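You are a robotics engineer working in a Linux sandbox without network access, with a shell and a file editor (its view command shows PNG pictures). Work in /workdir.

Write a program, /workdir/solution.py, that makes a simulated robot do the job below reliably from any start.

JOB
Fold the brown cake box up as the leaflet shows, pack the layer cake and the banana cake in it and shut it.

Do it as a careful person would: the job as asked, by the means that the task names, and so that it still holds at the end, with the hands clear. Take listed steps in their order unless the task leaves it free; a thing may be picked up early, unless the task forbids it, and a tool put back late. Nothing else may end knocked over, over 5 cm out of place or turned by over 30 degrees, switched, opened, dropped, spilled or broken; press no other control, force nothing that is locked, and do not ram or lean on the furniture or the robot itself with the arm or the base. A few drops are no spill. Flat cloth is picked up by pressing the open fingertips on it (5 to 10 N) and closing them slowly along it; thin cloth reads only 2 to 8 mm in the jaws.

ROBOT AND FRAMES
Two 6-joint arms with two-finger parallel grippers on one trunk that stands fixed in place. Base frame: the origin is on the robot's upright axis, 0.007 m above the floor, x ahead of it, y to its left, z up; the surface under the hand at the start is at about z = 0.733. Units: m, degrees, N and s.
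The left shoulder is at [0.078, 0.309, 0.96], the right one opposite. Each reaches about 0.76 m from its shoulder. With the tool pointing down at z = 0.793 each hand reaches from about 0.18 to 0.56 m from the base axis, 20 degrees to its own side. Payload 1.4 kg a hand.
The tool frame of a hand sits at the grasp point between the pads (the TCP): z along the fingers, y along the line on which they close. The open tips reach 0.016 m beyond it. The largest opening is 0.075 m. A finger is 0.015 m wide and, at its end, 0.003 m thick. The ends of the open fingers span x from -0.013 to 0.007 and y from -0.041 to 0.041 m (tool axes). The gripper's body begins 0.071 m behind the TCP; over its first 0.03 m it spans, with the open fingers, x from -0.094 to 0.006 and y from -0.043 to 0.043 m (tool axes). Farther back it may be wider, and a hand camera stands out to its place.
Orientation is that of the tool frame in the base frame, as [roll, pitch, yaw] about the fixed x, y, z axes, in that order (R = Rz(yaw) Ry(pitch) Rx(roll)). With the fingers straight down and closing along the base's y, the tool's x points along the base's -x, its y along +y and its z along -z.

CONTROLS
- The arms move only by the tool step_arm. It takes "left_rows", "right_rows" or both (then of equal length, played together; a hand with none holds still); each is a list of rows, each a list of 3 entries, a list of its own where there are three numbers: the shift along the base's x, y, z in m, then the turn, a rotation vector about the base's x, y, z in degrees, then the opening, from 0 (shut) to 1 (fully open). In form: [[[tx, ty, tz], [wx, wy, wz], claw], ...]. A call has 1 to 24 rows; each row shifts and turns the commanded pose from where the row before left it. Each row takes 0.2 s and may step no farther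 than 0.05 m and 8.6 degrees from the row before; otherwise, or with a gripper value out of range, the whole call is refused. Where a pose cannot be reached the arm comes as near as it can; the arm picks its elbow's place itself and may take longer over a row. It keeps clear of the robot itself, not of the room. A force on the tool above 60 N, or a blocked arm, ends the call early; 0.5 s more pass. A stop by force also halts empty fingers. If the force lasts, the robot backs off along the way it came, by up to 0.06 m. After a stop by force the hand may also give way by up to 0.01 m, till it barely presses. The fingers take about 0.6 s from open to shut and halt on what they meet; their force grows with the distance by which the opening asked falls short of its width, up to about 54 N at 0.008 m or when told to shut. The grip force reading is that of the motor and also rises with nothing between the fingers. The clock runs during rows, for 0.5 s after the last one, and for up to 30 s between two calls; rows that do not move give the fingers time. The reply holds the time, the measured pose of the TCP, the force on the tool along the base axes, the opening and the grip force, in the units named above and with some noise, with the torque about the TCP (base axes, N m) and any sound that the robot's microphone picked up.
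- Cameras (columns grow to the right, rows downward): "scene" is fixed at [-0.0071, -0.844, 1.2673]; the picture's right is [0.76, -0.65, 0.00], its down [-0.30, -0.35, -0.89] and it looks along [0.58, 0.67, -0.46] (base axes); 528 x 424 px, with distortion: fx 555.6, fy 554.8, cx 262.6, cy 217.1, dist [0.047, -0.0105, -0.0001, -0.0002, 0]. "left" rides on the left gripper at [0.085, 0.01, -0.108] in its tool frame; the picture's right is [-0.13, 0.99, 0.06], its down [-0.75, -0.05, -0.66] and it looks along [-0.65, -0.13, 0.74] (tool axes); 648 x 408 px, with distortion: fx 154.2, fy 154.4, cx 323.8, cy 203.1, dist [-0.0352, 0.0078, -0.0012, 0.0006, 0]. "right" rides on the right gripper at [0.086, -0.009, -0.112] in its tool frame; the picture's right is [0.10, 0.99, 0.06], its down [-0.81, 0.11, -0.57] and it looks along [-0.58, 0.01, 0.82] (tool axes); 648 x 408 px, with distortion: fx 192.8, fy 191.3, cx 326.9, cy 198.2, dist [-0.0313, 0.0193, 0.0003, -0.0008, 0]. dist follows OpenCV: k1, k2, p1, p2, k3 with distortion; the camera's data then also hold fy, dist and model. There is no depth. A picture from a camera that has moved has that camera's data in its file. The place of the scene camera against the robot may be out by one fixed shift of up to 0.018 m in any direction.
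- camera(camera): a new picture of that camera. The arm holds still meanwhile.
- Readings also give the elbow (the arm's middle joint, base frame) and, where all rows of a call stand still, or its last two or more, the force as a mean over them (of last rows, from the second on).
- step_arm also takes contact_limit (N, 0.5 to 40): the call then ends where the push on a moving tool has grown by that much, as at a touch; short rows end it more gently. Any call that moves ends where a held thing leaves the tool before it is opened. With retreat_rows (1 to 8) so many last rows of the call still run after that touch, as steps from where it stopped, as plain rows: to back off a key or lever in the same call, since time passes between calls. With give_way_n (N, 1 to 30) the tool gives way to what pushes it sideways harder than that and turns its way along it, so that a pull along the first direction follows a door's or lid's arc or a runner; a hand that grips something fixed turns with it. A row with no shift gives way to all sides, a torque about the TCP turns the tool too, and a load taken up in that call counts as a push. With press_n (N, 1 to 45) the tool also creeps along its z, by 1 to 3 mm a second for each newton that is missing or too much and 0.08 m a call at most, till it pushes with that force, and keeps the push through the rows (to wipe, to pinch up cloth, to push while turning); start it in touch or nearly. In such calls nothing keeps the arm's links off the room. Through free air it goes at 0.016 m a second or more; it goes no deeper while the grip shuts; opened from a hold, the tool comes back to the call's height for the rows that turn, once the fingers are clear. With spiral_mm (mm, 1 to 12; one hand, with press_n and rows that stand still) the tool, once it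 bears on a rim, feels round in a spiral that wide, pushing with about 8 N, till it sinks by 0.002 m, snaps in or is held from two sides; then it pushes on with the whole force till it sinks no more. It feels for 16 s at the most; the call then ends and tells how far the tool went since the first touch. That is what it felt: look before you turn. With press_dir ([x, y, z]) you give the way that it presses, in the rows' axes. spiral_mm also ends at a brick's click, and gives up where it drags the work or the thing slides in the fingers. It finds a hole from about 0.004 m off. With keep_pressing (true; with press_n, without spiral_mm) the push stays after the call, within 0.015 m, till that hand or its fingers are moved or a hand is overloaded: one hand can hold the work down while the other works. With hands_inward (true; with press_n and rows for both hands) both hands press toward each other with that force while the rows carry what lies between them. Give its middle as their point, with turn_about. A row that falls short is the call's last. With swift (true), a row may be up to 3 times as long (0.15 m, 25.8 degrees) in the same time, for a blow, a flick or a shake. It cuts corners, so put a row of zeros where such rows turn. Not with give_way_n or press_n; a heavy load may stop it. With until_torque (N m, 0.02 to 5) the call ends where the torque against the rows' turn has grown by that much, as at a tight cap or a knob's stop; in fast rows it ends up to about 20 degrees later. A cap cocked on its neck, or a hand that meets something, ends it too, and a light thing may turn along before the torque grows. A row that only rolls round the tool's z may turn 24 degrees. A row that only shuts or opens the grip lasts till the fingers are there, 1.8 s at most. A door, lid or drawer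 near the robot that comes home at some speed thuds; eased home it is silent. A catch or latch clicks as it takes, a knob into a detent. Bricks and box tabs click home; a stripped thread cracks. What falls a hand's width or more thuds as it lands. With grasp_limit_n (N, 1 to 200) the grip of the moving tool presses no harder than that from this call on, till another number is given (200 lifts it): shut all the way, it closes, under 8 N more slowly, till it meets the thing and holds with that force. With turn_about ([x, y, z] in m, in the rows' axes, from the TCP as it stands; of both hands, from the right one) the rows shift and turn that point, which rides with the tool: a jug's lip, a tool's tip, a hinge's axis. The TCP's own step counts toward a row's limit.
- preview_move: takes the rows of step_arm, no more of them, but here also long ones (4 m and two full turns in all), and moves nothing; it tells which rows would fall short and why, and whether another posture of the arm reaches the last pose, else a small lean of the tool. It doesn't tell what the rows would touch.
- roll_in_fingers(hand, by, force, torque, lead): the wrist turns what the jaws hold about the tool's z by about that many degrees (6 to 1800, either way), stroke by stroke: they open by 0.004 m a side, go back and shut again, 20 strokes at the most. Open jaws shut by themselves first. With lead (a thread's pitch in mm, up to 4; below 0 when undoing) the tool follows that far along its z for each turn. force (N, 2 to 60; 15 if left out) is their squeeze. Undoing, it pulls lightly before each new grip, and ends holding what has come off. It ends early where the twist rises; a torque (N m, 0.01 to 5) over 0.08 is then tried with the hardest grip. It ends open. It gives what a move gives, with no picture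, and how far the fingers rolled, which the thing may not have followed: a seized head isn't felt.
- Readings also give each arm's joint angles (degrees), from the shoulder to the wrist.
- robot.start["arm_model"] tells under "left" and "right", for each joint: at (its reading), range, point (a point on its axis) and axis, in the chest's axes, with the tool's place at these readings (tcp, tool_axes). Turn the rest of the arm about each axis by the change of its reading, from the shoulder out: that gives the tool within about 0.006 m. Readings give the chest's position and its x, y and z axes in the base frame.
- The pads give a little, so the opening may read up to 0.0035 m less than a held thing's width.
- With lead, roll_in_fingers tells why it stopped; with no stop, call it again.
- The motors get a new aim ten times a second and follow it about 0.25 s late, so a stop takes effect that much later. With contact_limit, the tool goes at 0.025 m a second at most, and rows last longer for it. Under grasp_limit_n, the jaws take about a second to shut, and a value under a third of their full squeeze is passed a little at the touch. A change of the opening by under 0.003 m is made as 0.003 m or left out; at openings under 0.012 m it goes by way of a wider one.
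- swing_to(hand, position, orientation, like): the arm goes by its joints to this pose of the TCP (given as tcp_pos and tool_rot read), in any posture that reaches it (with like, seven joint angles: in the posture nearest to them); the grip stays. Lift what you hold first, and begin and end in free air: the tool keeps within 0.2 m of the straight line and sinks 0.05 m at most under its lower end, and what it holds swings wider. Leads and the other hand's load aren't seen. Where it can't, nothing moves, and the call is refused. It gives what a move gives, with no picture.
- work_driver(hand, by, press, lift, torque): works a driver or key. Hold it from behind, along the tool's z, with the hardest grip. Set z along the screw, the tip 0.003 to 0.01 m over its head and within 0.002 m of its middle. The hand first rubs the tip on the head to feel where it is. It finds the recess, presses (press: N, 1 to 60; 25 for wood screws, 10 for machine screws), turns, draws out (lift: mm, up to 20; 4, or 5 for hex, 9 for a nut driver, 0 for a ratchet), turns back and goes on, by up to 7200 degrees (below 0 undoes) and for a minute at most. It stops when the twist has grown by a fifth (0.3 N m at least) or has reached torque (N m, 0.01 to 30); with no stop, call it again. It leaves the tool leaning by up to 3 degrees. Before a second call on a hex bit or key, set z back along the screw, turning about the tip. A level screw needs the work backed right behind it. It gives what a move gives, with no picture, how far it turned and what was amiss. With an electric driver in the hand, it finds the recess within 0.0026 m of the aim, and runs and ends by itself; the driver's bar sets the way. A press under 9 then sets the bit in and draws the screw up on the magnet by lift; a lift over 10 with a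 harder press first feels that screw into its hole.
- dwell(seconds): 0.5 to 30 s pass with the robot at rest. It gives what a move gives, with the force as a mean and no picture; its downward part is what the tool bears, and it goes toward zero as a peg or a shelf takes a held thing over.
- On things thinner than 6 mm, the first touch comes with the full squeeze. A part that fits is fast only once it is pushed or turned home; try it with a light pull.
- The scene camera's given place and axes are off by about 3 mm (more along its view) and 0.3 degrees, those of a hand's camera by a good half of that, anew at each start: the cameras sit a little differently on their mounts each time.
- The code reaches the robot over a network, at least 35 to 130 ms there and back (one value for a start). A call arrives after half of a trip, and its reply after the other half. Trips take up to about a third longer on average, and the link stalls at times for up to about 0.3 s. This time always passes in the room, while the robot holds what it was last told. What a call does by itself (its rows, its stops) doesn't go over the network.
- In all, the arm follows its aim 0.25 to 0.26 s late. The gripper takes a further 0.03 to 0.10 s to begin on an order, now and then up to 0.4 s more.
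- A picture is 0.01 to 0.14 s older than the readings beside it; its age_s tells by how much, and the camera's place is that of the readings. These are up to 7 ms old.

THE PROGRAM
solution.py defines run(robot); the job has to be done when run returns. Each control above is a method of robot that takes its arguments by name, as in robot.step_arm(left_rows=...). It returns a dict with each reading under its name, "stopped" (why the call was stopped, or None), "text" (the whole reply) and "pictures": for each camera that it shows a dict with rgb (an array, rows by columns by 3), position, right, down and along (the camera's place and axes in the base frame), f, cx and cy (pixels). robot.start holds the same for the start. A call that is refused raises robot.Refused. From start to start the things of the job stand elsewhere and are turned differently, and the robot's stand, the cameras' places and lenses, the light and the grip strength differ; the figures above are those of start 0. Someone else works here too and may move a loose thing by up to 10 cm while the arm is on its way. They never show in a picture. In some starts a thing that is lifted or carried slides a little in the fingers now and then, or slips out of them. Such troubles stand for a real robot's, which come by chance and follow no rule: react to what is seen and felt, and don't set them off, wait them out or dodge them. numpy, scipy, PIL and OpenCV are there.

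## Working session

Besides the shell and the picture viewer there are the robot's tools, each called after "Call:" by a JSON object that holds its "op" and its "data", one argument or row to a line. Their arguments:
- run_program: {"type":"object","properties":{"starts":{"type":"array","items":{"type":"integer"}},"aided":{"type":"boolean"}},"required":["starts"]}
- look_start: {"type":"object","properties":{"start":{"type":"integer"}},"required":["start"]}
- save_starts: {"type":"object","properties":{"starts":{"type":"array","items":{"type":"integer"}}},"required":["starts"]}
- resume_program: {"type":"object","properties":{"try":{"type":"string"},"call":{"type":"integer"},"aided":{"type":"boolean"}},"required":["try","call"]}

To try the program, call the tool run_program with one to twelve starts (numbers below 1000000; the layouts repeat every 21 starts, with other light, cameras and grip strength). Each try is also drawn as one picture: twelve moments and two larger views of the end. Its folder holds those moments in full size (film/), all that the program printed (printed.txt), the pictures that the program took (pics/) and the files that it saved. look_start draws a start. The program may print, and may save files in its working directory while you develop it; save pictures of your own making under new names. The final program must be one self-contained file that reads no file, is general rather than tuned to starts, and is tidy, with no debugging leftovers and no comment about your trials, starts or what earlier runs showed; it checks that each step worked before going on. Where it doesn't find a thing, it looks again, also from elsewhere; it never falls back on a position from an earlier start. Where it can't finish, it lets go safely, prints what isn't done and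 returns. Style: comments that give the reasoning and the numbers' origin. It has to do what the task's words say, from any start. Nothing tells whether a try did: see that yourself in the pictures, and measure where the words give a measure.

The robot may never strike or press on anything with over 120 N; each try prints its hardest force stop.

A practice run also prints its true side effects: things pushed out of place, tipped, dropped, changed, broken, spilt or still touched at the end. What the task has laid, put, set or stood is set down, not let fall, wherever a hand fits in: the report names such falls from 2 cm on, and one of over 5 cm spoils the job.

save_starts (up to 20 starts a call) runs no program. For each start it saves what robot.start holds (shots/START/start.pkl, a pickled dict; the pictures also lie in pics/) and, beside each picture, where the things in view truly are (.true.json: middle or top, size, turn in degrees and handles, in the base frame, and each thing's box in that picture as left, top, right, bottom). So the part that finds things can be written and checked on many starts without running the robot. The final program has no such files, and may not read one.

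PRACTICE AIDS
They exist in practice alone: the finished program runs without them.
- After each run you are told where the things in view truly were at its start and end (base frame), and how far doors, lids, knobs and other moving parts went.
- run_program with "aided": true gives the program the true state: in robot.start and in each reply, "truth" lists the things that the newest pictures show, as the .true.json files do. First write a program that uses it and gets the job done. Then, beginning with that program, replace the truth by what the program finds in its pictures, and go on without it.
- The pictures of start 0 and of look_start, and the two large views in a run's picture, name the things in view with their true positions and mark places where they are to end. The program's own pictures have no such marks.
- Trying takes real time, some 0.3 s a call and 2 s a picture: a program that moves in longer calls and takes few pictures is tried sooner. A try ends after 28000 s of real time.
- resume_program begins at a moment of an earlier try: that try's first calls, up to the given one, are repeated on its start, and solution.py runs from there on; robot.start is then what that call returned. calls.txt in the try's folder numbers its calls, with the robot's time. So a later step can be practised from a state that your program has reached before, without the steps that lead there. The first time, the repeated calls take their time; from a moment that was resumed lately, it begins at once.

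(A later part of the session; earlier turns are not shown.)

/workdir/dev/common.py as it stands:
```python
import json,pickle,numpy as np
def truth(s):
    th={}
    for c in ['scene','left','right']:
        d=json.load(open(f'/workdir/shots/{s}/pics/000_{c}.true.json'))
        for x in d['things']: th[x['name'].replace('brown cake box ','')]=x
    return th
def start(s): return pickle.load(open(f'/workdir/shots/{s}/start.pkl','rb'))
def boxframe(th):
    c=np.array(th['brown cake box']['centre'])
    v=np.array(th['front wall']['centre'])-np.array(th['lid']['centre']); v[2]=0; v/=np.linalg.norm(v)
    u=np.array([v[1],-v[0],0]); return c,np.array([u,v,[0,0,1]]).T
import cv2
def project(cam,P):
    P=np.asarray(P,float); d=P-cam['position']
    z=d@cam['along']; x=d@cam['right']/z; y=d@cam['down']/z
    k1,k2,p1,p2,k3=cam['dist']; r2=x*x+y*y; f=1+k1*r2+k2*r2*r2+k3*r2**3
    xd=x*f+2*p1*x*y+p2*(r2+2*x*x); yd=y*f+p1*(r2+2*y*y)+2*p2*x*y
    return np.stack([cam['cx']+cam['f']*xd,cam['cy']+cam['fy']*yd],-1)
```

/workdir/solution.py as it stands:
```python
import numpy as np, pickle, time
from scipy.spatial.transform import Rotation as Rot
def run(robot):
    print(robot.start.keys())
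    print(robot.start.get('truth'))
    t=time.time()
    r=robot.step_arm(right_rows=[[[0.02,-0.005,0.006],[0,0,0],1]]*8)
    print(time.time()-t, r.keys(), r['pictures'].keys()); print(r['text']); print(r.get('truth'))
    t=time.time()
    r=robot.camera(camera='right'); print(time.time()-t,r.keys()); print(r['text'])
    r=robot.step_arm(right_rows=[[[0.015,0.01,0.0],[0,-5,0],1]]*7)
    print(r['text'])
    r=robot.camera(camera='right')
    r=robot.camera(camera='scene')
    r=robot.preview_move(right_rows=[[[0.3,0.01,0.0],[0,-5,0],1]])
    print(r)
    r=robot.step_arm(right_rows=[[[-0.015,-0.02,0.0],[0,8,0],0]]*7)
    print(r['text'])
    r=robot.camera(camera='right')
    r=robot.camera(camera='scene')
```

View /tmp/a.png

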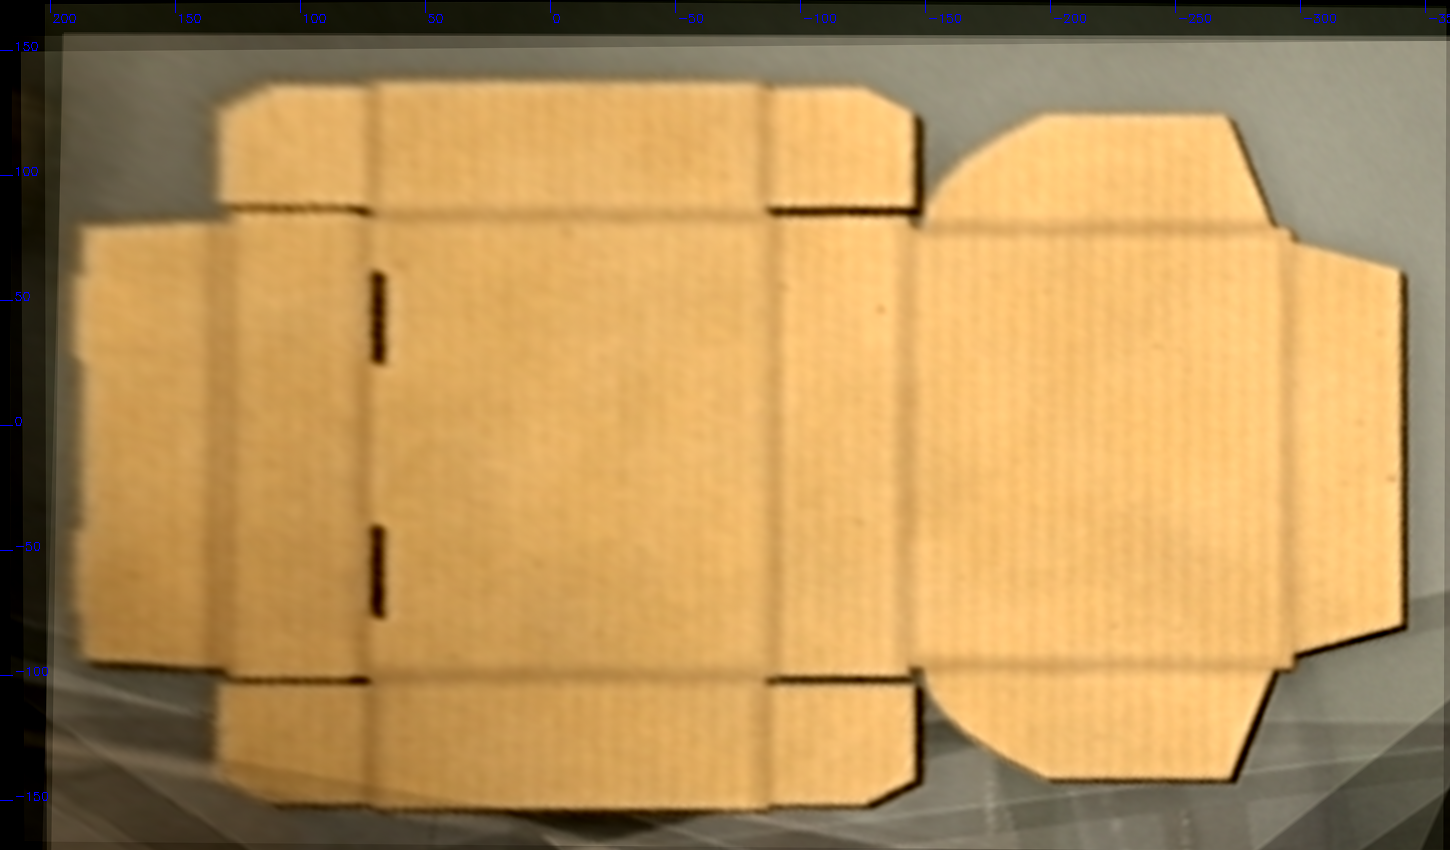

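```bash
cd /workdir/dev; python3 - <<'EOF'
from common import *
np.set_printoptions(precision=4,suppress=True,linewidth=150)
out=[]
for s in range(40):
  st=start(s)
  for h in ('left','right'):
    m=st['arm_model'][h]; P=np.array(m['point']); A=np.array(m['axis']); q=np.radians(m['at']); T=np.array(m['tool_axes']); tcp=np.array(m['tcp'])
    sg=1 if h=='right' else -1
    psi=sg*q[0]; er=np.array([np.cos(psi),np.sin(psi),0]); et=np.array([-np.sin(psi),np.cos(psi),0]); ez=np.array([0,0,1.])
    d=lambda a: er*np.sin(a)+ez*np.cos(a); n=lambda a: er*np.cos(a)-ez*np.sin(a)
    a2,a3,a4=q[1],q[1]+q[3],q[1]+q[3]+q[4]
    W=P[5]-((P[5]-P[4])@n(a4))*n(a4)
    out.append([(P[1]-P[0])@er,(P[3]-P[1])@d(a2),(P[3]-P[1])@n(a2),(P[4]-P[3])@d(a3),(P[4]-P[3])@n(a3),(P[5]-P[4])@d(a4),(P[5]-P[0])@et,*(T@(tcp-W)),st['chest position'][2],*(tcp+st['chest position']-np.array(st[h+'_tcp_pos']))])
print(np.mean(out,0));print(np.std(out,0))
EOF
```

```text
[ 0.02    0.264   0.      0.245  -0.06    0.074  -0.      0.044  -0.      0.1663  0.96    0.      0.     -0.    ]
[0.     0.     0.     0.     0.     0.     0.     0.     0.     0.     0.0001 0.0002 0.0002 0.0002]
```

```bash
cd /workdir/dev; cat > kin.py <<'EOF'
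import numpy as np
import cv2
from scipy.spatial.transform import Rotation

EX, EY, EZ = np.eye(3)


def unit(v):
    v = np.asarray(v, float)
    return v / (np.linalg.norm(v) + 1e-12)


def rot(axis, degrees):
    return cv2.Rodrigues(unit(axis) * np.radians(degrees))[0]


def rotvec(R):
    """Rotation vector of a matrix, in degrees."""
    return np.degrees(Rotation.from_matrix(R).as_rotvec())


def pose(R=None, p=(0, 0, 0)):
    T = np.eye(4)
    if R is not None:
        T[:3, :3] = R
    T[:3, 3] = p
    return T


def inv(T):
    return pose(T[:3, :3].T, -T[:3, :3].T @ T[:3, 3])


def apply(T, points):
    return np.asarray(points, float) @ T[:3, :3].T + T[:3, 3]


def blend(A, B, t):
    w = rotvec(B[:3, :3] @ A[:3, :3].T)
    return pose(rot(w, t * np.linalg.norm(w)) @ A[:3, :3], A[:3, 3] + t * (B[:3, 3] - A[:3, 3]))


SIDE = {"left": 1, "right": -1}
SHOULDER_OUT, UPPER, FORE, FORE_UP, WRIST = 0.02, 0.264, 0.245, 0.06, 0.074
TOOL = np.array([0.044, 0.0, 0.1663])
LOW = np.array([-148.0, -88, 14, -88, -88, -118])
HIGH = np.array([148.0, 118, 175, 88, 88, 118])


def foot(hand):
    return np.array([0.06, 0.3 * SIDE[hand], 0.96])


def joints(hand, reply):
    q = reply[hand + "_joint angles"]
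    s = -SIDE[hand]
    return np.array([s * q[0], q[1], q[3], q[4], s * (q[5] - 90), s * q[6]])


def chain(hand, q):
    """Tool pose, and a point and the direction of each joint's axis."""
    R1 = rot(EZ, q[0])
    R2 = R1 @ rot(EY, q[1])
    R3 = R2 @ rot(EY, q[2])
    R4 = R3 @ rot(EY, q[3])
    R5 = R4 @ rot(EX, q[4])
    R6 = R5 @ rot(EZ, q[5])
    p1 = foot(hand)
    p2 = p1 + R1[:, 0] * SHOULDER_OUT
    p3 = p2 + R2[:, 2] * UPPER
    p4 = p3 + R3[:, 2] * FORE - R3[:, 0] * FORE_UP
    p5 = p4 + R4[:, 2] * WRIST
    axes = np.array([EZ, R1[:, 1], R1[:, 1], R1[:, 1], R4[:, 0], R5[:, 2]])
    return pose(R6, p5 + R6 @ TOOL), np.array([p1, p2, p3, p4, p5, p5]), axes


def solve(hand, T):
    """Joint angles for a tool pose (elbow up, wrist unflipped) and how many degrees are left to the nearest stop."""
    R = T[:3, :3]
    w = T[:3, 3] - R @ TOOL - foot(hand)
    q1 = np.degrees(np.arctan2(w[1], w[0]))
    M = rot(EZ, -q1) @ R
    pitch = np.arctan2(M[0, 2], M[2, 2]) % (2 * np.pi)
    q5 = -np.degrees(np.arcsin(np.clip(M[1, 2], -1, 1)))
    q6 = np.degrees(np.arctan2(M[1, 0], M[1, 1]))
    r = np.hypot(w[0], w[1]) - SHOULDER_OUT - WRIST * np.sin(pitch)
    z = w[2] - WRIST * np.cos(pitch)
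    fore = np.hypot(FORE, FORE_UP)
    c = (r * r + z * z - UPPER ** 2 - fore ** 2) / (2 * UPPER * fore)
    bend = np.arccos(np.clip(c, -1, 1))
    q2 = np.arctan2(r, z) - np.arctan2(fore * np.sin(bend), UPPER + fore * np.cos(bend))
    q3 = bend + np.arctan2(FORE_UP, FORE)
    q = np.array([q1, *np.degrees([q2, q3, pitch - q2 - q3]), q5, q6])
    return q, min((q - LOW).min(), (HIGH - q).min()) - 100 * max(c - 1, 0)


def read_pose(hand, reply):
    return pose(Rotation.from_euler("xyz", reply[hand + "_tool_rot"], degrees=True).as_matrix(), reply[hand + "_tcp_pos"])
EOF
cat > harness.py <<'EOF'

import pickle, traceback, time
class Rec:
    """Development only: records every call and reply."""
    def __init__(self, robot):
        self.r = robot; self.start = robot.start; self.Refused = robot.Refused
        self.log = [('start', {}, robot.start)]
        self.last = robot.start
    def __getattr__(self, name):
        def f(**kw):
            out = getattr(self.r, name)(**kw)
            self.log.append((name, kw, out)); self.last = out
            return out
        return f
    def truth(self):
        return {x['name'].replace('brown cake box ', ''): x for x in self.last.get('truth', [])}
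NOTES = []
REC = None
def note(*a):
    NOTES.append('[%d] ' % (len(REC.log) - 1) + ' '.join(str(np.round(x, 4)) if isinstance(x, (np.ndarray, float)) else str(x) for x in a))
SHORT = {'right side': 'RS', 'left side': 'LS', 'right front ear': 'RFE', 'left front ear': 'LFE', 'right back ear': 'RBE', 'left back ear': 'LBE',
         'front wall': 'FW', 'wall top': 'WT', 'inner wall': 'IW', 'back wall': 'BW', 'lid': 'LID', 'right lid wing': 'RW', 'left lid wing': 'LW', 'lid flap': 'FL'}
def tstate():
    th = REC.truth(); b = th.get('brown cake box')
    s = 'box %s %s t%s ' % (b['centre'], b['yaw'], b['tilt']) if b else ''
    return s + ' '.join('%s=%.0f' % (v, th[k]['now']) for k, v in SHORT.items() if k in th and abs(th[k]['now']) > 0.4)
def run(robot):
    global REC
    REC = Rec(robot)
    np.set_printoptions(precision=4, suppress=True, linewidth=200)
    try:
        main(REC)
    except Exception:
        NOTES.append(traceback.format_exc()); print(traceback.format_exc()[-600:])
    finally:
        pickle.dump(REC.log, open('log.pkl', 'wb'))
        open('notes.txt', 'w').write('\n'.join(NOTES) + '\n')
EOF
cat > e1.py <<'EOF'
def main(robot):
    cmd={h:read_pose(h,robot.start) for h in SIDE}
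    def go(h,T,g=1,step=0.04,**kw):
        A=cmd[h]; w=rotvec(T[:3,:3]@A[:3,:3].T); d=T[:3,3]-A[:3,3]
        n=int(max(1,np.ceil(np.linalg.norm(d)/step),np.ceil(np.linalg.norm(w)/8)))
        r=robot.step_arm(**{h+'_rows':[[list(d/n),list(w/n),g]]*n},**kw); cmd[h]=T
        M=read_pose(h,r); q=joints(h,r); qc,m=solve(h,T)
        note(h,'cmd',T[:3,3],'err',(M[:3,3]-T[:3,3])*1000,'dq',np.round(q-qc,1),'fk',np.round((chain(h,q)[0][:3,3]-M[:3,3])*1000,1),'F',r[h+'_wrist_force'],r['stopped'],[k for k in r if 'reach' in k])
        return r
    D=np.diag([-1.,1,-1])
    rng=np.random.default_rng(1)
    b=np.array(robot.truth()['brown cake box']['centre'])
    for h in ('right','left'):
        home=cmd[h]
        n=0
        while n<16:
            R=rot(EZ,rng.uniform(-80,80)-SIDE[h]*20)@rot(EY,rng.uniform(-25,15))@rot(EX,rng.uniform(-35,35))@D
            p=b+[rng.uniform(-0.12,0.08),rng.uniform(-0.2,0.22),rng.uniform(0.05,0.2)]
            T=pose(R,p)
            if h=='left' and p[1]<b[1]+0.05: continue
            if min(solve(h,blend(cmd[h],T,t))[1] for t in np.linspace(0.1,1,10))<6: continue
            go(h,T,g=[1,0,0.5][n%3]); robot.camera(camera=h); n+=1
            if n%4==0: robot.camera(camera='scene')
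        if h=='right':
            p=b+[0,-0.03,0.04]
            go(h,pose(D,p),0)
            robot.camera(camera=h)
            for i in range(16):
                p=p-[0,0,0.003]; go(h,pose(D,p),0)
            robot.camera(camera=h)
            for i in range(6):
                p=p+[0,0,0.003]; go(h,pose(D,p),0)
            for i in range(6):
                p=p+[0,0.01,0.0]; go(h,pose(D,p),0); note(tstate())
            for i in range(6):
                p=p-[0,0.01,0.0]; go(h,pose(D,p),0); note(tstate())
            p=p+[0,0,0.1]; go(h,pose(D,p),0)
            go(h,pose(D,[0.3,-0.45,0.93]))
EOF
cat kin.py harness.py e1.py > ../solution.py
```

```text
(no output)
```

Call:
{"op": "run_program", "data": {
  "starts": [0],
  "aided": true
}}

```text
start 0: the program ran to its end; ended at 115 s after 111 calls; force stops 0; side effects: none; picture: runs/004_start0/film.png
truly, at the start (base frame, m): brown cake box middle [0.466, -0.208, 0.734], turned -168.0 degrees; layer cake middle [0.714, 0.145, 0.75], turned 99.0 degrees; brown cake box inside top [0.466, -0.21, 0.736], turned -168.0 degrees; banana cake middle [0.474, 0.204, 0.75], turned 91.0 degrees; brown cake box right side middle [0.35, -0.232, 0.734], turned to 0.0 degrees (shut 90.0, open 0.0); brown cake box right front ear middle [0.329, -0.127, 0.734], turned to -0.0 degrees (shut 90.0, open 0.0); brown cake box right back ear middle [0.372, -0.338, 0.734], turned to 0.0 degrees (shut 90.0, open 0.0); brown cake box front wall middle [0.444, -0.102, 0.734], turned to -0.0 degrees (shut 90.0, open 0.0); brown cake box wall top middle [0.438, -0.073, 0.734], turned to -0.0 degrees (shut 90.0, open 0.0); brown cake box back wall middle [0.488, -0.315, 0.734], turned to -0.0 degrees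 (shut 90.0, open 0.0); brown cake box inner wall middle [0.432, -0.044, 0.734], turned to -0.0 degrees (shut 90.0, open 0.0); brown cake box right lid wing middle [0.404, -0.44, 0.734], turned to 0.0 degrees (shut 90.0, open 0.0); brown cake box left side middle [0.582, -0.185, 0.734], turned to 0.0 degrees (shut 90.0, open 0.0); brown cake box lid middle [0.509, -0.415, 0.734], turned to 0.0 degrees (shut 90.0, open 0.0); brown cake box left front ear middle [0.56, -0.079, 0.734], turned to -0.0 degrees (shut 90.0, open 0.0); brown cake box left back ear middle [0.603, -0.29, 0.734], turned to 0.0 degrees (shut 90.0, open 0.0)
truly, at the end (base frame, m): brown cake box middle [0.466, -0.215, 0.734], turned -168.0 degrees; layer cake middle [0.714, 0.145, 0.75], turned 99.0 degrees; brown cake box inside top [0.466, -0.216, 0.736], turned -168.0 degrees; banana cake middle [0.474, 0.204, 0.75], turned 91.0 degrees; brown cake box inner wall middle [0.432, -0.051, 0.734], turned to -0.0 degrees (shut 90.0, open 0.0); brown cake box wall top middle [0.438, -0.079, 0.734], turned to 0.0 degrees (shut 90.0, open 0.0); brown cake box front wall middle [0.444, -0.109, 0.734], turned to 0.0 degrees (shut 90.0, open 0.0); brown cake box left front ear middle [0.56, -0.086, 0.734], turned to 0.0 degrees (shut 90.0, open 0.0); brown cake box right lid wing middle [0.403, -0.447, 0.734], turned to 0.0 degrees (shut 90.0, open 0.0); brown cake box right back ear middle [0.372, -0.344, 0.734], turned to 0.0 degrees (shut 90.0, open 0.0); brown cake box right front ear middle [0.329, -0.133, 0.734], turned to 0.0 degrees (shut 90.0, open 0.0); brown cake box left side middle [0.581, -0.191, 0.734], turned to 0.0 degrees (shut 90.0, open 0.0); brown cake box lid middle [0.508,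 -0.422, 0.734], turned to -0.0 degrees (shut 90.0, open 0.0); brown cake box right side middle [0.35, -0.238, 0.734], turned to 0.0 degrees (shut 90.0, open 0.0); brown cake box back wall middle [0.487, -0.321, 0.734], turned to 0.0 degrees (shut 90.0, open 0.0); brown cake box lid flap middle [0.528, -0.518, 0.734], turned to 0.0 degrees (shut 90.0, open 0.0)
truly, parts that move: brown cake box right side turns from 90 (shut) to 0 (open) degrees: 0 at the start, 0 to 0 on the way, 0 at the end; brown cake box right front ear turns from 90 (shut) to 0 (open) degrees: -0 at the start, -0 to -0 on the way, 0 at the end; brown cake box right back ear turns from 90 (shut) to 0 (open) degrees: 0 at the start, 0 to 0 on the way, 0 at the end; brown cake box front wall turns from 90 (shut) to 0 (open) degrees: -0 at the start, -0 to -0 on the way, 0 at the end; brown cake box wall top turns from 90 (shut) to 0 (open) degrees: -0 at the start, -0 to -0 on the way, 0 at the end; brown cake box back wall turns from 90 (shut) to 0 (open) degrees: -0 at the start, -0 to -0 on the way, 0 at the end; brown cake box inner wall turns from 90 (shut) to 0 (open) degrees: -0 at the start, -0 to -0 on the way, -0 at the end; brown cake box right lid wing turns from 90 (shut) to 0 (open) degrees: 0 at the start, 0 to 0 on the way, 0 at the end
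```

```bash
cd /workdir; ls runs/004_start0; python3 - <<'EOF'
import re
for l in open('/workdir/runs/004_start0/notes.txt'):
    l=re.sub(r'(\d+\.\d{3})\d',r'\1',l); 
    l=re.sub(r'err \[([^\]]*)\]',lambda m:'err '+' '.join('%.1f'%float(x) for x in m.group(1).split()),l)
    print(re.sub(r'\s+',' ',l).replace(' None []',''))
EOF
```

```text
calls.txt
film
film.png
log.pkl
notes.txt
pics
printed.txt
solution.py
[1] right cmd [ 0.351 -0.091 0.864] err -0.6 -2.0 1.8 dq [-0. -0.4 0.2 0.3 0.2 0.1] fk [-0.4 0.3 -0.1] F [-3.8, -3.1, -0.5] 
[3] right cmd [ 0.436 -0.351 0.844] err 1.7 0.1 3.6 dq [ 0. -0. -0.9 0.7 -0.1 -0.3] fk [ 0.2 -0. 0.2] F [-8.5, 0.5, 0.0] 
[5] right cmd [ 0.402 -0.204 0.931] err 1.6 -2.7 -1.9 dq [-0.4 0.8 -0.6 0.3 0.1 -0.3] fk [ 0.5 -0.3 -0.1] F [-3.0, 0.6, -0.6] 
[7] right cmd [ 0.401 -0.340 0.929] err 0.5 3.0 -2.0 dq [ 0.5 0.7 -0.5 0.3 -0.2 0.4] fk [0.1 0.1 0.3] F [-2.0, 0.1, -0.6] 
[10] right cmd [ 0.501 -0.150 0.921] err 1.9 -1.1 1.4 dq [-0.3 0.4 -1. 0.7 -0.3 -0.2] fk [-0. -0.2 -0. ] F [-6.6, -1.6, -2.9] 
[12] right cmd [ 0.358 -0.138 0.911] err 0.6 -0.1 -1.0 dq [-0. 0.1 0.1 -0.3 0. -0.1] fk [ 0. 0.2 -0.1] F [-2.1, -2.4, -0.7] 
[14] right cmd [ 0.447 -0.193 0.897 ] err 1.3 0.8 0.8 dq [ 0.1 0. -0.3 -0. 0.2 0.3] fk [-0.1 0.1 0.2] F [-9.2, 0.5, -1.7] 
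[16] right cmd [ 0.518 -0.039 0.854] err -0.4 2.8 2.5 dq [ 0.3 -0.1 -0.5 0.5 0.1 0.1] fk [0.1 0.1 0.4] F [3.2, 1.7, 1.6] 
[19] right cmd [ 0.49 -0.057 0.826] err 1.8 2.9 4.0 dq [ 0.1 -0.2 -0.6 0.2 -0.3 0.3] fk [0. 0. 0.2] F [-2.7, -1.8, 0.4] 
[21] right cmd [ 0.538 -0.344 0.856] err -1.8 1.5 1.7 dq [ 0.1 -1.9 3.1 -1.9 0.1 0.4] fk [-0. -0.5 0. ] F [-5.8, 1.8, -0.9] 
[23] right cmd [ 0.350 -0.125 0.921] err 2.7 3.3 0.1 dq [ 0.1 0.8 -1.3 0.4 -0.2 0.3] fk [0. 0. 0.3] F [-4.5, -2.3, -1.3] 
[25] right cmd [ 0.395 -0.085 0.815] err 3.6 2.6 1.7 dq [-0. 0.7 -2. 0.8 -0.2 0.2] fk [0. 0.4 0.2] F [7.0, 4.9, 0.1] 
[28] right cmd [ 0.378 -0.250 0.831] err 0.4 1.4 -2.0 dq [ 0.3 0.2 0.1 -0.7 0.2 0.9] fk [ 0.4 0.1 -0.2] F [3.9, 0.6, -0.5] 
[30] right cmd [ 0.347 -0.297 0.847] err 1.2 1.4 0.9 dq [-0. 0.4 -0.6 0.5 -0.4 0.2] fk [-0.2 -0.2 -0.4] F [3.9, -1.2, 0.1] 
[32] right cmd [ 0.414 -0.179 0.813] err 1.4 1.7 0.7 dq [ 0.1 0.3 -0.7 0.3 -0.1 0.4] fk [-0.2 0.3 -0. ] F [-8.6, -3.1, 1.1] 
[34] right cmd [ 0.360 -0.299 0.898] err 0.4 1.5 -0.9 dq [ 0.7 0.4 -0.2 -0.1 0.6 0.9] fk [0.2 0.2 0.1] F [3.7, 1.5, 0.2] 
[37] right cmd [ 0.466 -0.238 0.774] err -0.1 1.3 2.4 dq [ 0.1 -0.5 0.4 -0.2 -0.3 -0. ] fk [ 0.4 -0. 0.1] F [-8.4, -1.5, 1.1] 
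[39] right cmd [ 0.466 -0.238 0.771] err -1.2 2.7 2.2 dq [ 0.3 -0.4 0.2 0.2 -0.3 0.1] fk [ 0.1 -0.1 -0.2] F [-6.8, -1.5, 1.5] 
[40] right cmd [ 0.466 -0.238 0.768] err -0.2 1.3 4.2 dq [ 0.1 -0.6 0.1 0.3 -0.3 -0. ] fk [ 0.2 -0.1 -0.1] F [-0.2, -0.5, 1.3] 
[41] right cmd [ 0.466 -0.238 0.765] err 0.2 2.7 4.6 dq [ 0.3 -0.6 0. 0.4 -0.3 0.1] fk [-0.3 0.1 -0.2] F [4.7, 1.4, 1.1] 
[42] right cmd [ 0.466 -0.238 0.762] err 0.7 1.6 4.4 dq [ 0.2 -0.5 -0.1 0.3 -0.3 -0. ] fk [ 0. 0.5 -0.1] F [0.4, 0.5, 1.0] 
[43] right cmd [ 0.466 -0.238 0.759] err 0.7 1.6 3.5 dq [ 0.2 -0.4 -0.2 0.3 -0.3 -0. ] fk [0.4 0.5 0. ] F [0.3, -0.3, 0.3] 
[44] right cmd [ 0.466 -0.238 0.756] err 0.8 2.3 3.8 dq [ 0.2 -0.3 -0.3 0.4 -0.3 0.1] fk [ 0.2 -0.1 -0.2] F [-3.7, -1.4, 1.8] 
[45] right cmd [ 0.466 -0.238 0.753] err 1.1 2.2 4.3 dq [ 0.2 -0.5 -0.3 0.5 -0.3 -0. ] fk [ 0.2 -0. 0.3] F [-0.4, -0.4, 1.4] 
[46] right cmd [ 0.466 -0.238 0.75 ] err 1.7 2.2 4.7 dq [ 0.2 -0.4 -0.4 0.5 -0.3 0.1] fk [-0.1 0.1 -0.2] F [1.5, -0.7, 0.0] 
[47] right cmd [ 0.466 -0.238 0.747] err 1.7 2.2 4.4 dq [ 0.2 -0.4 -0.4 0.5 -0.3 0.1] fk [-0.1 0.1 -0.3] F [-1.0, -0.3, 1.9] 
[48] right cmd [ 0.466 -0.238 0.744] err 1.7 2.3 7.2 dq [ 0.2 -0.7 -0.5 0.8 -0.3 0.1] fk [ 0.3 0. -0.1] F [-1.6, 0.0, 2.4] 
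[49] right cmd [ 0.466 -0.238 0.741] err 1.8 2.2 10.0 dq [ 0.2 -1.1 -0.4 1.2 -0.3 0.1] fk [-0.4 0. -0.3] F [1.2, 0.2, 3.0] 
[50] right cmd [ 0.466 -0.238 0.738] err 1.6 2.8 12.5 dq [ 0.3 -1.5 -0.5 1.5 -0.3 0.1] fk [0.1 0.2 0.2] F [-1.7, -0.8, 4.7] 
[51] right cmd [ 0.466 -0.238 0.735] err 1.8 2.0 15.7 dq [ 0.2 -1.8 -0.5 2. -0.3 0.1] fk [ 0. 0.3 -0. ] F [-1.3, 0.7, 4.2] 
[52] right cmd [ 0.466 -0.238 0.732] err 1.8 2.4 18.3 dq [ 0.2 -2.1 -0.6 2.4 -0.3 0.1] fk [-0.3 -0.1 -0.3] F [-3.5, -0.9, 7.3] 
[53] right cmd [ 0.466 -0.238 0.729] err 1.8 2.0 21.2 dq [ 0.2 -2.5 -0.6 2.8 -0.3 0.1] fk [-0.3 0.3 -0.2] F [-2.8, 0.0, 7.7] 
[54] right cmd [ 0.466 -0.238 0.726] err 1.9 2.0 23.8 dq [ 0.2 -2.9 -0.6 3.1 -0.3 0.1] fk [-0. 0.3 0.1] F [-3.5, -0.4, 9.1] 
[56] right cmd [ 0.466 -0.238 0.729] err 1.9 2.3 21.2 dq [ 0.2 -2.5 -0.6 2.8 -0.3 0.1] fk [-0.4 -0. -0.2] F [-0.4, -0.2, 8.5] 
[57] right cmd [ 0.466 -0.238 0.732] err 1.8 3.3 18.7 dq [ 0.3 -2.2 -0.6 2.4 -0.3 0.1] fk [-0.1 -0.3 -0. ] F [-1.1, -1.2, 7.4] 
[58] right cmd [ 0.466 -0.238 0.735] err 1.9 1.7 15.8 dq [ 0.1 -1.8 -0.5 2. -0.3 0.1] fk [ 0. -0.1 -0.1] F [-0.5, -0.7, 6.5] 
[59] right cmd [ 0.466 -0.238 0.738] err 1.7 1.9 12.6 dq [ 0.1 -1.5 -0.5 1.5 -0.3 0.1] fk [ 0.2 -0.3 0.1] F [-3.2, 0.3, 4.0] 
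[60] right cmd [ 0.466 -0.238 0.741] err 1.8 2.0 10.0 dq [ 0.2 -1.1 -0.4 1.2 -0.3 0.1] fk [-0.4 0.2 -0.3] F [1.6, 0.2, 4.3] 
[61] right cmd [ 0.466 -0.238 0.744] err 1.7 2.6 7.8 dq [ 0.2 -0.8 -0.4 0.9 -0.3 0.1] fk [-0.3 -0.4 -0.3] F [5.7, 0.9, 0.7] 
[62] right cmd [ 0.466 -0.228 0.744] err 1.6 -5.3 7.1 dq [-0.6 -1. 0.1 0.6 0.2 -0.3] fk [-0.3 0.4 -0. ] F [-1.7, -1.1, 2.2] 
[62] box [0.466, -0.208, 0.734] -168.0 t0 
[63] right cmd [ 0.466 -0.218 0.744] err 1.2 -2.1 7.5 dq [-0.1 -1.3 0.3 0.3 0.6 -0. ] fk [ 0.4 -0.3 0.5] F [1.9, -0.3, 0.8] 
[63] box [0.466, -0.205, 0.734] -168.0 t0 
[64] right cmd [ 0.466 -0.208 0.744] err 0.3 -3.5 7.1 dq [-0.2 -1.4 0.6 0.2 0.8 0. ] fk [0.5 0.2 0.6] F [-4.1, -1.8, 1.7] 
[64] box [0.466, -0.203, 0.734] -168.0 t0 
[65] right cmd [ 0.466 -0.198 0.744] err 1.1 -4.1 7.6 dq [-0.3 -1.2 0.4 0.4 0.8 -0.1] fk [ 0. -0.1 -0.2] F [-1.8, -1.8, 2.6] 
[65] box [0.466, -0.2, 0.734] -168.0 t0 
[66] right cmd [ 0.466 -0.188 0.744] err 1.1 -3.7 7.6 dq [-0.2 -1.2 0.4 0.4 0.8 -0.1] fk [-0. 0.2 -0.2] F [-1.8, -0.7, 1.7] 
[66] box [0.466, -0.198, 0.734] -168.0 t0 
[67] right cmd [ 0.466 -0.178 0.744] err 2.2 -4.4 7.6 dq [-0.3 -1.2 0.2 0.4 0.9 -0.2] fk [0. 0.1 0.2] F [-2.6, -2.2, 1.9] 
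[67] box [0.466, -0.195, 0.734] -168.0 t0 
[68] right cmd [ 0.466 -0.188 0.744] err 3.0 2.6 7.3 dq [ 0.3 -0.6 -0.7 0.8 0.3 0.4] fk [-0.4 -0.1 -0.2] F [2.0, 2.2, 3.0] 
[68] box [0.466, -0.195, 0.734] -168.0 t0 
[69] right cmd [ 0.466 -0.198 0.744] err 3.5 9.5 7.6 dq [ 0.6 -0.6 -0.9 0.5 -1.1 0.7] fk [ 0.1 -0.1 0.2] F [4.4, 1.6, 2.0] 
[69] box [0.466, -0.196, 0.734] -168.0 t0 
[70] right cmd [ 0.466 -0.208 0.744] err 3.9 11.9 7.4 dq [ 0.7 -0.6 -0.9 0.3 -1.6 0.8] fk [-0.1 -0.1 -0. ] F [3.0, 2.4, 2.6] 
[70] box [0.466, -0.199, 0.734] -168.0 t0 
[71] right cmd [ 0.466 -0.218 0.744] err 3.3 11.4 7.3 dq [ 0.6 -0.7 -0.6 0.2 -1.9 0.9] fk [-0.2 -0.3 -0.3] F [3.7, 1.5, 1.3] 
[71] box [0.466, -0.204, 0.734] -168.0 t0 
[72] right cmd [ 0.466 -0.228 0.744] err 3.8 16.2 7.0 dq [ 0.9 -0.3 -1.2 0.5 -2.7 0.9] fk [ 0.1 -0.2 -0.2] F [3.1, 2.8, 1.7] 
[72] box [0.466, -0.207, 0.734] -168.0 t0 
[73] right cmd [ 0.466 -0.238 0.744] err 3.4 12.3 7.1 dq [ 0.6 -0.7 -0.6 0.3 -2.4 0.9] fk [-0. -0.1 0.3] F [1.1, 1.7, 1.2] 
[73] box [0.466, -0.215, 0.734] -168.0 t0 
[74] right cmd [ 0.466 -0.238 0.844] err -0.7 3.5 -2.8 dq [ 0.1 0.3 0.1 -0.2 -0.9 0.4] fk [ 0. -0.3 0.2] F [-8.2, -1.4, -0.2] 
[75] right cmd [ 0.3 -0.45 0.93] err 1.3 -1.6 -0.7 dq [-0.1 0.3 -0.3 -0.2 0.3 0.3] fk [ 0. -0.1 0.3] F [2.3, -0.9, -1.2] 
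[76] left cmd [ 0.430 -0.128 0.852] err 3.8 -2.8 6.5 dq [ 0.1 0.6 -2.4 0.7 0.1 -0.1] fk [-0.2 0.1 -0.2] F [-7.5, 8.3, -0.4] 
[78] left cmd [ 0.423 -0.075 0.874] err 0.9 -1.0 -2.8 dq [-0. 1. -1.3 0.5 -0.2 -0.1] fk [0.2 0.2 0.2] F [1.9, -2.5, 0.4] 
[80] left cmd [ 0.538 -0.091 0.834] err 0.3 -1.2 2.0 dq [ 0.1 -0.1 -0.1 -0. 0.4 0.1] fk [0.1 0.2 0. ] F [2.4, -1.8, 0.6] 
[82] left cmd [0.373 0.005 0.784] err 3.8 -0.1 1.8 dq [ 0.4 0.2 -0.9 0.5 0.3 0.1] fk [-0.2 -0.3 0.5] F [5.2, -2.5, -0.1] 
[85] left cmd [ 0.403 -0.010 0.928] err 1.1 0.8 -2.3 dq [ 0.2 0.2 0.3 -0.5 0.3 0.2] fk [-0.1 -0.3 0.2] F [3.4, -2.4, 0.8] 
[87] left cmd [ 0.491 -0.043 0.791] err 2.0 2.0 3.5 dq [ 0.3 -0.3 -0.2 0.5 -0.1 -0.4] fk [ 0.1 0.5 -0.4] F [0.5, -0.7, 0.9] 
[89] left cmd [ 0.378 -0.105 0.843] err 1.8 1.4 -3.8 dq [ 0.2 0.9 -1.2 0.6 -0.2 0.2] fk [ 0.3 -0. 0.5] F [11.9, -7.1, -0.5] 
[91] left cmd [ 0.364 -0.026 0.897] err 1.3 0.5 -2.4 dq [ 0.2 0.1 0.4 -0.8 0.2 0.2] fk [-0.1 -0.2 0.5] F [5.0, -4.4, -0.3] 
[94] left cmd [ 0.403 -0.152 0.909] err -4.0 2.2 0.7 dq [-0.2 -1.7 2.9 -1.3 -0.2 -0.3] fk [-0.1 -0. 0. ] F [-6.7, 10.3, -2.3] 
[96] left cmd [ 0.361 -0.042 0.914] err 1.8 0.9 3.5 dq [ 0.1 0.1 -1.1 0.8 -0.3 0. ] fk [-0.2 -0. -0.2] F [3.8, -4.3, 1.1] 
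[98] left cmd [ 0.384 -0.024 0.929] err 2.1 0.6 -1.3 dq [ 0.3 0.5 -0.5 0.2 0.1 0.2] fk [-0.2 0.1 -0.3] F [5.4, -9.2, 2.0] 
[100] left cmd [0.371 0.001 0.907] err 0.0 -0.0 -1.8 dq [-0.1 0.8 -0.9 0.8 -0.3 0.4] fk [ 0. -0. -0.1] F [6.8, -4.2, 1.0] 
[103] left cmd [ 0.403 -0.007 0.882] err 1.3 0.8 1.5 dq [ 0.1 -0.2 -0.2 0.2 -0.5 -0. ] fk [0. 0.3 0.2] F [-11.5, 6.1, -1.8] 
[105] left cmd [ 0.355 -0.008 0.815] err 0.4 -1.3 0.8 dq [-0. 0.3 -0.8 0.5 0. -0.2] fk [ 0.1 0.3 -0.1] F [-7.9, 9.5, -0.6] 
[107] left cmd [ 0.420 -0.045 0.829] err 0.2 0.4 0.8 dq [-0. -0.1 -0.1 0.3 -0.4 -0.1] fk [0.1 0. 0.1] F [4.6, -2.2, 1.2] 
[109] left cmd [0.471 0.011 0.874] err 0.9 1.8 -4.2 dq [ 0.3 0.7 -0.5 0.4 0.3 -0. ] fk [-0.1 -0.5 0.7] F [6.4, -5.1, 1.0] 
```

```bash
cd /workdir/dev; python3 - <<'EOF'
from common import *
from kin import *
S=2
out=[]
for s,h in [(2,'right'),(11,'left'),(18,'right'),(20,'right')]:
    st=start(s); cam=st['pictures']['scene']; T=read_pose(h,st)
    print(s,apply(inv(T),cam['position']))
    xx,zz=np.meshgrid(np.arange(130,-150,-1/S),np.arange(-260,50,1/S))
    P=apply(T,np.stack([xx,0*xx+SIDE[h]*38,zz],-1)/1000)
    px=project(cam,P).astype(np.float32)
    im=cv2.remap(cam['rgb'],px[...,0],px[...,1],cv2.INTER_CUBIC)
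    im=(255*(im/255.)**0.55).astype(np.uint8)
    for x in range(-140,130,20): cv2.line(im,((130-x)*S,0),((130-x)*S,8),(0,0,255)); cv2.putText(im,str(x),((130-x)*S-10,20),0,0.35,(0,0,255))
    for z in range(-240,50,20): cv2.line(im,(0,(z+260)*S),(8,(z+260)*S),(0,0,255)); cv2.putText(im,str(z),(10,(z+260)*S),0,0.35,(0,0,255))
    cv2.drawMarker(im,(130*S,260*S),(255,0,0),0,8)
    out.append(im)
cv2.imwrite('/tmp/a.png',np.vstack([np.hstack(out[:2]),np.hstack(out[2:])])[...,::-1])
EOF
```

```text
2 [ 0.22134213 -0.37413036 -0.08868158]
11 [-0.03688942  0.42783879 -0.21051889]
18 [-0.16901496 -0.81300335 -0.11338196]
20 [ 0.06240952 -0.71187187 -0.26566771]
```

View /tmp/a.png

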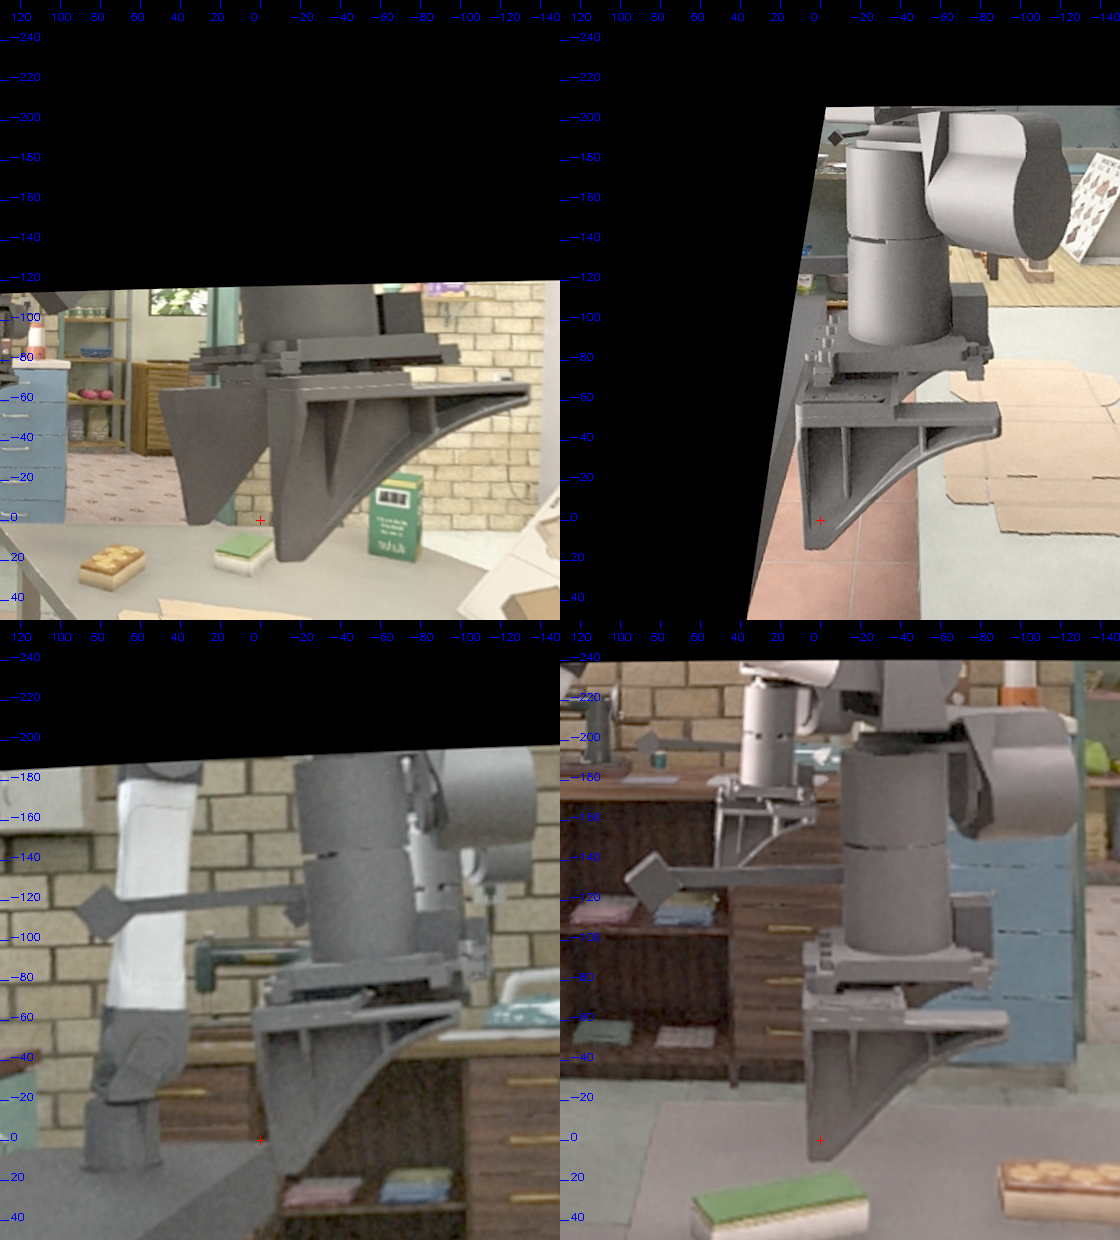

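```bash
cd /workdir/dev; cat > x.py <<'EOF'

def aim(z, y):
    z = unit(z); y = unit(np.asarray(y, float) - np.dot(y, z) * z)
    return np.column_stack([np.cross(y, z), y, z])
class X:
    def __init__(s, robot):
        s.r = robot; s.cmd = {h: read_pose(h, robot.start) for h in SIDE}; s.g = {h: 1.0 for h in SIDE}; s.last=robot.start
    def box(s):
        th = s.r.truth(); b = th['brown cake box']
        return pose(rot(EZ, b['yaw'] + 180), b['centre'])
    def tip(s, B, p, R, pt=(0, 0, 0.016)):
        return B @ pose(R, np.array(p) / 1000 - R @ np.array(pt))
    def go(s, h, T, g=None, step=0.035, turn=8, say='', B=None, pt=(0,0,0.016), **kw):
        if g is not None: s.g[h] = g
        rows = []
        for T in (T if isinstance(T, list) else [T]):
            A = s.cmd[h]; w = rotvec(T[:3, :3] @ A[:3, :3].T); d = T[:3, 3] - A[:3, 3]
            n = int(max(1, np.ceil(np.linalg.norm(d) / step), np.ceil(np.linalg.norm(w) / turn)))
            m = min(solve(h, blend(A, T, (i + 1) / n))[1] for i in range(n))
            if m < 1: note('MARGIN', h, m, solve(h,T)[0])
            rows += [[list(d / n), list(w / n), s.g[h]]] * n; s.cmd[h] = T
        for i in range(0, len(rows), 24):
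            r = s.r.step_arm(**{h + '_rows': rows[i:i + 24]}, **kw)
            extra = [l for l in r['text'].split('\n') if not l.startswith(('left_', 'right_', 'chest', 'time_s')) and 'joints allow' not in l]
            if extra or r['stopped']: note('!!', r['stopped'], extra)
        s.last=r
        M = read_pose(h, r)
        if say:
            B = s.B
            note(say, 'cmd', np.round(apply(inv(B) @ T, pt) * 1000).astype(int), 'is', np.round(apply(inv(B) @ M, pt) * 1000, 1), 'dq', np.round(joints(h, r) - solve(h, T)[0], 1), 'w', r[h+'_grip_width'], tstate())
        return r
EOF
cat > e2.py <<'EOF'
def main(robot):
    x=X(robot); B=x.B=x.box()
    RL=aim([0.15,-0.55,-1],[1,0.6,0])
    x.go('right',x.tip(B,[-170,-40,120],aim([0.3,0,-1],[1,0.3,0])),0)
    x.go('left',x.tip(B,[10,50,60],RL),0)
    x.go('left',x.tip(B,[10,50,-18],RL),0,step=0.01,say='hold')
    R=aim([np.tan(np.radians(25)),0,-1],[1,0,0])
    pt=(0,-0.003,0.016)
    x.go('right',x.tip(B,[-165,-30,30],R,pt),0)
    x.go('right',x.tip(B,[-165,-30,-6],R,pt),0,step=0.008,say='down',pt=pt)
    robot.camera(camera='right'); robot.camera(camera='left'); robot.camera(camera='scene')
    for u,z in [(-155,-6),(-145,-6),(-135,-6),(-130,-3),(-130,2),(-130,7),(-128,12),(-126,18),(-122,24),(-118,30),(-112,32),(-105,32)]:
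        x.go('right',x.tip(B,[u,-30,z],R,pt),0,say='lift',pt=pt)
    robot.camera(camera='right'); robot.camera(camera='scene')
    R=aim([0,0,-1],[1,0,0]); pt=(0,0.003,0.016)
    for a in [60,90,110,130,150]:
        p=lambda a:[-91.4-35*np.cos(np.radians(a)),-30,35*np.sin(np.radians(a))]
        x.go('right',[x.tip(B,p(b),R,pt) for b in range(50,a+1,10)],0,say='bend%d'%a,pt=pt)
        x.go('right',[x.tip(B,p(b),R,pt) for b in range(a,49,-10)]+[x.tip(B,[-160,-30,15],R,pt)],0,say='free',pt=pt)
        robot.camera(camera='scene')
    robot.dwell(seconds=10); note(tstate())
    robot.dwell(seconds=30); note(tstate())
EOF
cat kin.py harness.py x.py e2.py > ../solution.py
cat > /workdir/dev/n.sh <<'EOF'
#!/bin/bash
# print the notes of the newest run (or of the given one)
d=${1:-$(ls -d /workdir/runs/* | sort -V | tail -1)}; echo $d; sed -E 's/ +/ /g; s/\[ /[/g; s/ \]/]/g' $d/notes.txt
EOF
chmod +x n.sh
```

```text
(no output)
```

Call:
{"op": "run_program", "data": {
  "starts": [4],
  "aided": true
}}

```text
start 4: the program ran to its end; ended at 87 s after 39 calls; force stops 0; side effects: order box front is still touched; picture: runs/005_start4/film.png
truly, at the start (base frame, m): brown cake box middle [0.497, -0.177, 0.749], turned 174.0 degrees; layer cake middle [0.594, 0.111, 0.763], turned -118.0 degrees; brown cake box inside top [0.497, -0.178, 0.75], turned 174.0 degrees; banana cake middle [0.424, 0.081, 0.763], turned 56.0 degrees; brown cake box right side middle [0.38, -0.165, 0.749], turned to 0.0 degrees (shut 90.0, open 0.0); brown cake box right back ear middle [0.369, -0.272, 0.749], turned to 0.0 degrees (shut 90.0, open 0.0); brown cake box right front ear middle [0.39, -0.058, 0.749], turned to -0.0 degrees (shut 90.0, open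 0.0); brown cake box back wall middle [0.487, -0.284, 0.749], turned to -0.0 degrees (shut 90.0, open 0.0); brown cake box right lid wing middle [0.369, -0.38, 0.749], turned to 0.0 degrees (shut 90.0, open 0.0); brown cake box front wall middle [0.508, -0.069, 0.749], turned to -0.0 degrees (shut 90.0, open 0.0); brown cake box wall top middle [0.511, -0.039, 0.749], turned to -0.0 degrees (shut 90.0, open 0.0); brown cake box lid middle [0.477, -0.387, 0.749], turned to 0.0 degrees (shut 90.0, open 0.0); brown cake box inner wall middle [0.514, -0.01, 0.749], turned to -0.0 degrees (shut 90.0, open 0.0); brown cake box left side middle [0.615, -0.188, 0.749], turned to 0.0 degrees (shut 90.0, open 0.0); brown cake box left back ear middle [0.604, -0.295, 0.749], turned to 0.0 degrees (shut 90.0, open 0.0); brown cake box left front ear middle [0.625, -0.081, 0.749], turned to -0.0 degrees (shut 90.0, open 0.0)
truly, at the end (base frame, m): brown cake box middle [0.498, -0.177, 0.749], turned 174.0 degrees; layer cake middle [0.594, 0.111, 0.763], turned -118.0 degrees; brown cake box inside top [0.497, -0.179, 0.75], turned 174.0 degrees; banana cake middle [0.424, 0.081, 0.763], turned 56.0 degrees; brown cake box front wall middle [0.508, -0.069, 0.749], turned to -0.0 degrees (shut 90.0, open 0.0); brown cake box wall top middle [0.511, -0.04, 0.749], turned to 0.0 degrees (shut 90.0, open 0.0); brown cake box right side middle [0.38, -0.165, 0.749], turned to -0.0 degrees (shut 90.0, open 0.0); brown cake box inner wall middle [0.514, -0.01, 0.749], turned to -0.0 degrees (shut 90.0, open 0.0); brown cake box right back ear middle [0.37, -0.272, 0.749], turned to -0.0 degrees (shut 90.0, open 0.0); brown cake box right front ear middle [0.391, -0.058, 0.749],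 turned to 0.0 degrees (shut 90.0, open 0.0); brown cake box left front ear middle [0.626, -0.082, 0.749], turned to 0.0 degrees (shut 90.0, open 0.0); brown cake box left side middle [0.615, -0.189, 0.749], turned to -0.0 degrees (shut 90.0, open 0.0); brown cake box back wall middle [0.487, -0.285, 0.749], turned to -0.0 degrees (shut 90.0, open 0.0); brown cake box right lid wing middle [0.369, -0.38, 0.749], turned to 0.0 degrees (shut 90.0, open 0.0); brown cake box lid middle [0.477, -0.387, 0.749], turned to 0.0 degrees (shut 90.0, open 0.0); brown cake box left back ear middle [0.604, -0.296, 0.749], turned to -0.0 degrees (shut 90.0, open 0.0)
truly, parts that move: brown cake box right side turns from 90 (shut) to 0 (open) degrees: 0 at the start, 0 to 0 on the way, -0 at the end; brown cake box right back ear turns from 90 (shut) to 0 (open) degrees: 0 at the start, 0 to 0 on the way, -0 at the end; brown cake box right front ear turns from 90 (shut) to 0 (open) degrees: -0 at the start, -0 to -0 on the way, 0 at the end; brown cake box back wall turns from 90 (shut) to 0 (open) degrees: -0 at the start, -0 to -0 on the way, -0 at the end; brown cake box right lid wing turns from 90 (shut) to 0 (open) degrees: 0 at the start, 0 to 0 on the way, 0 at the end; brown cake box front wall turns from 90 (shut) to 0 (open) degrees: -0 at the start, -0 to -0 on the way, -0 at the end; brown cake box wall top turns from 90 (shut) to 0 (open) degrees: -0 at the start, -0 to -0 on the way, 0 at the end; brown cake box lid turns from 90 (shut) to 0 (open) degrees: 0 at the start, 0 to 0 on the way, 0 at the end
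```

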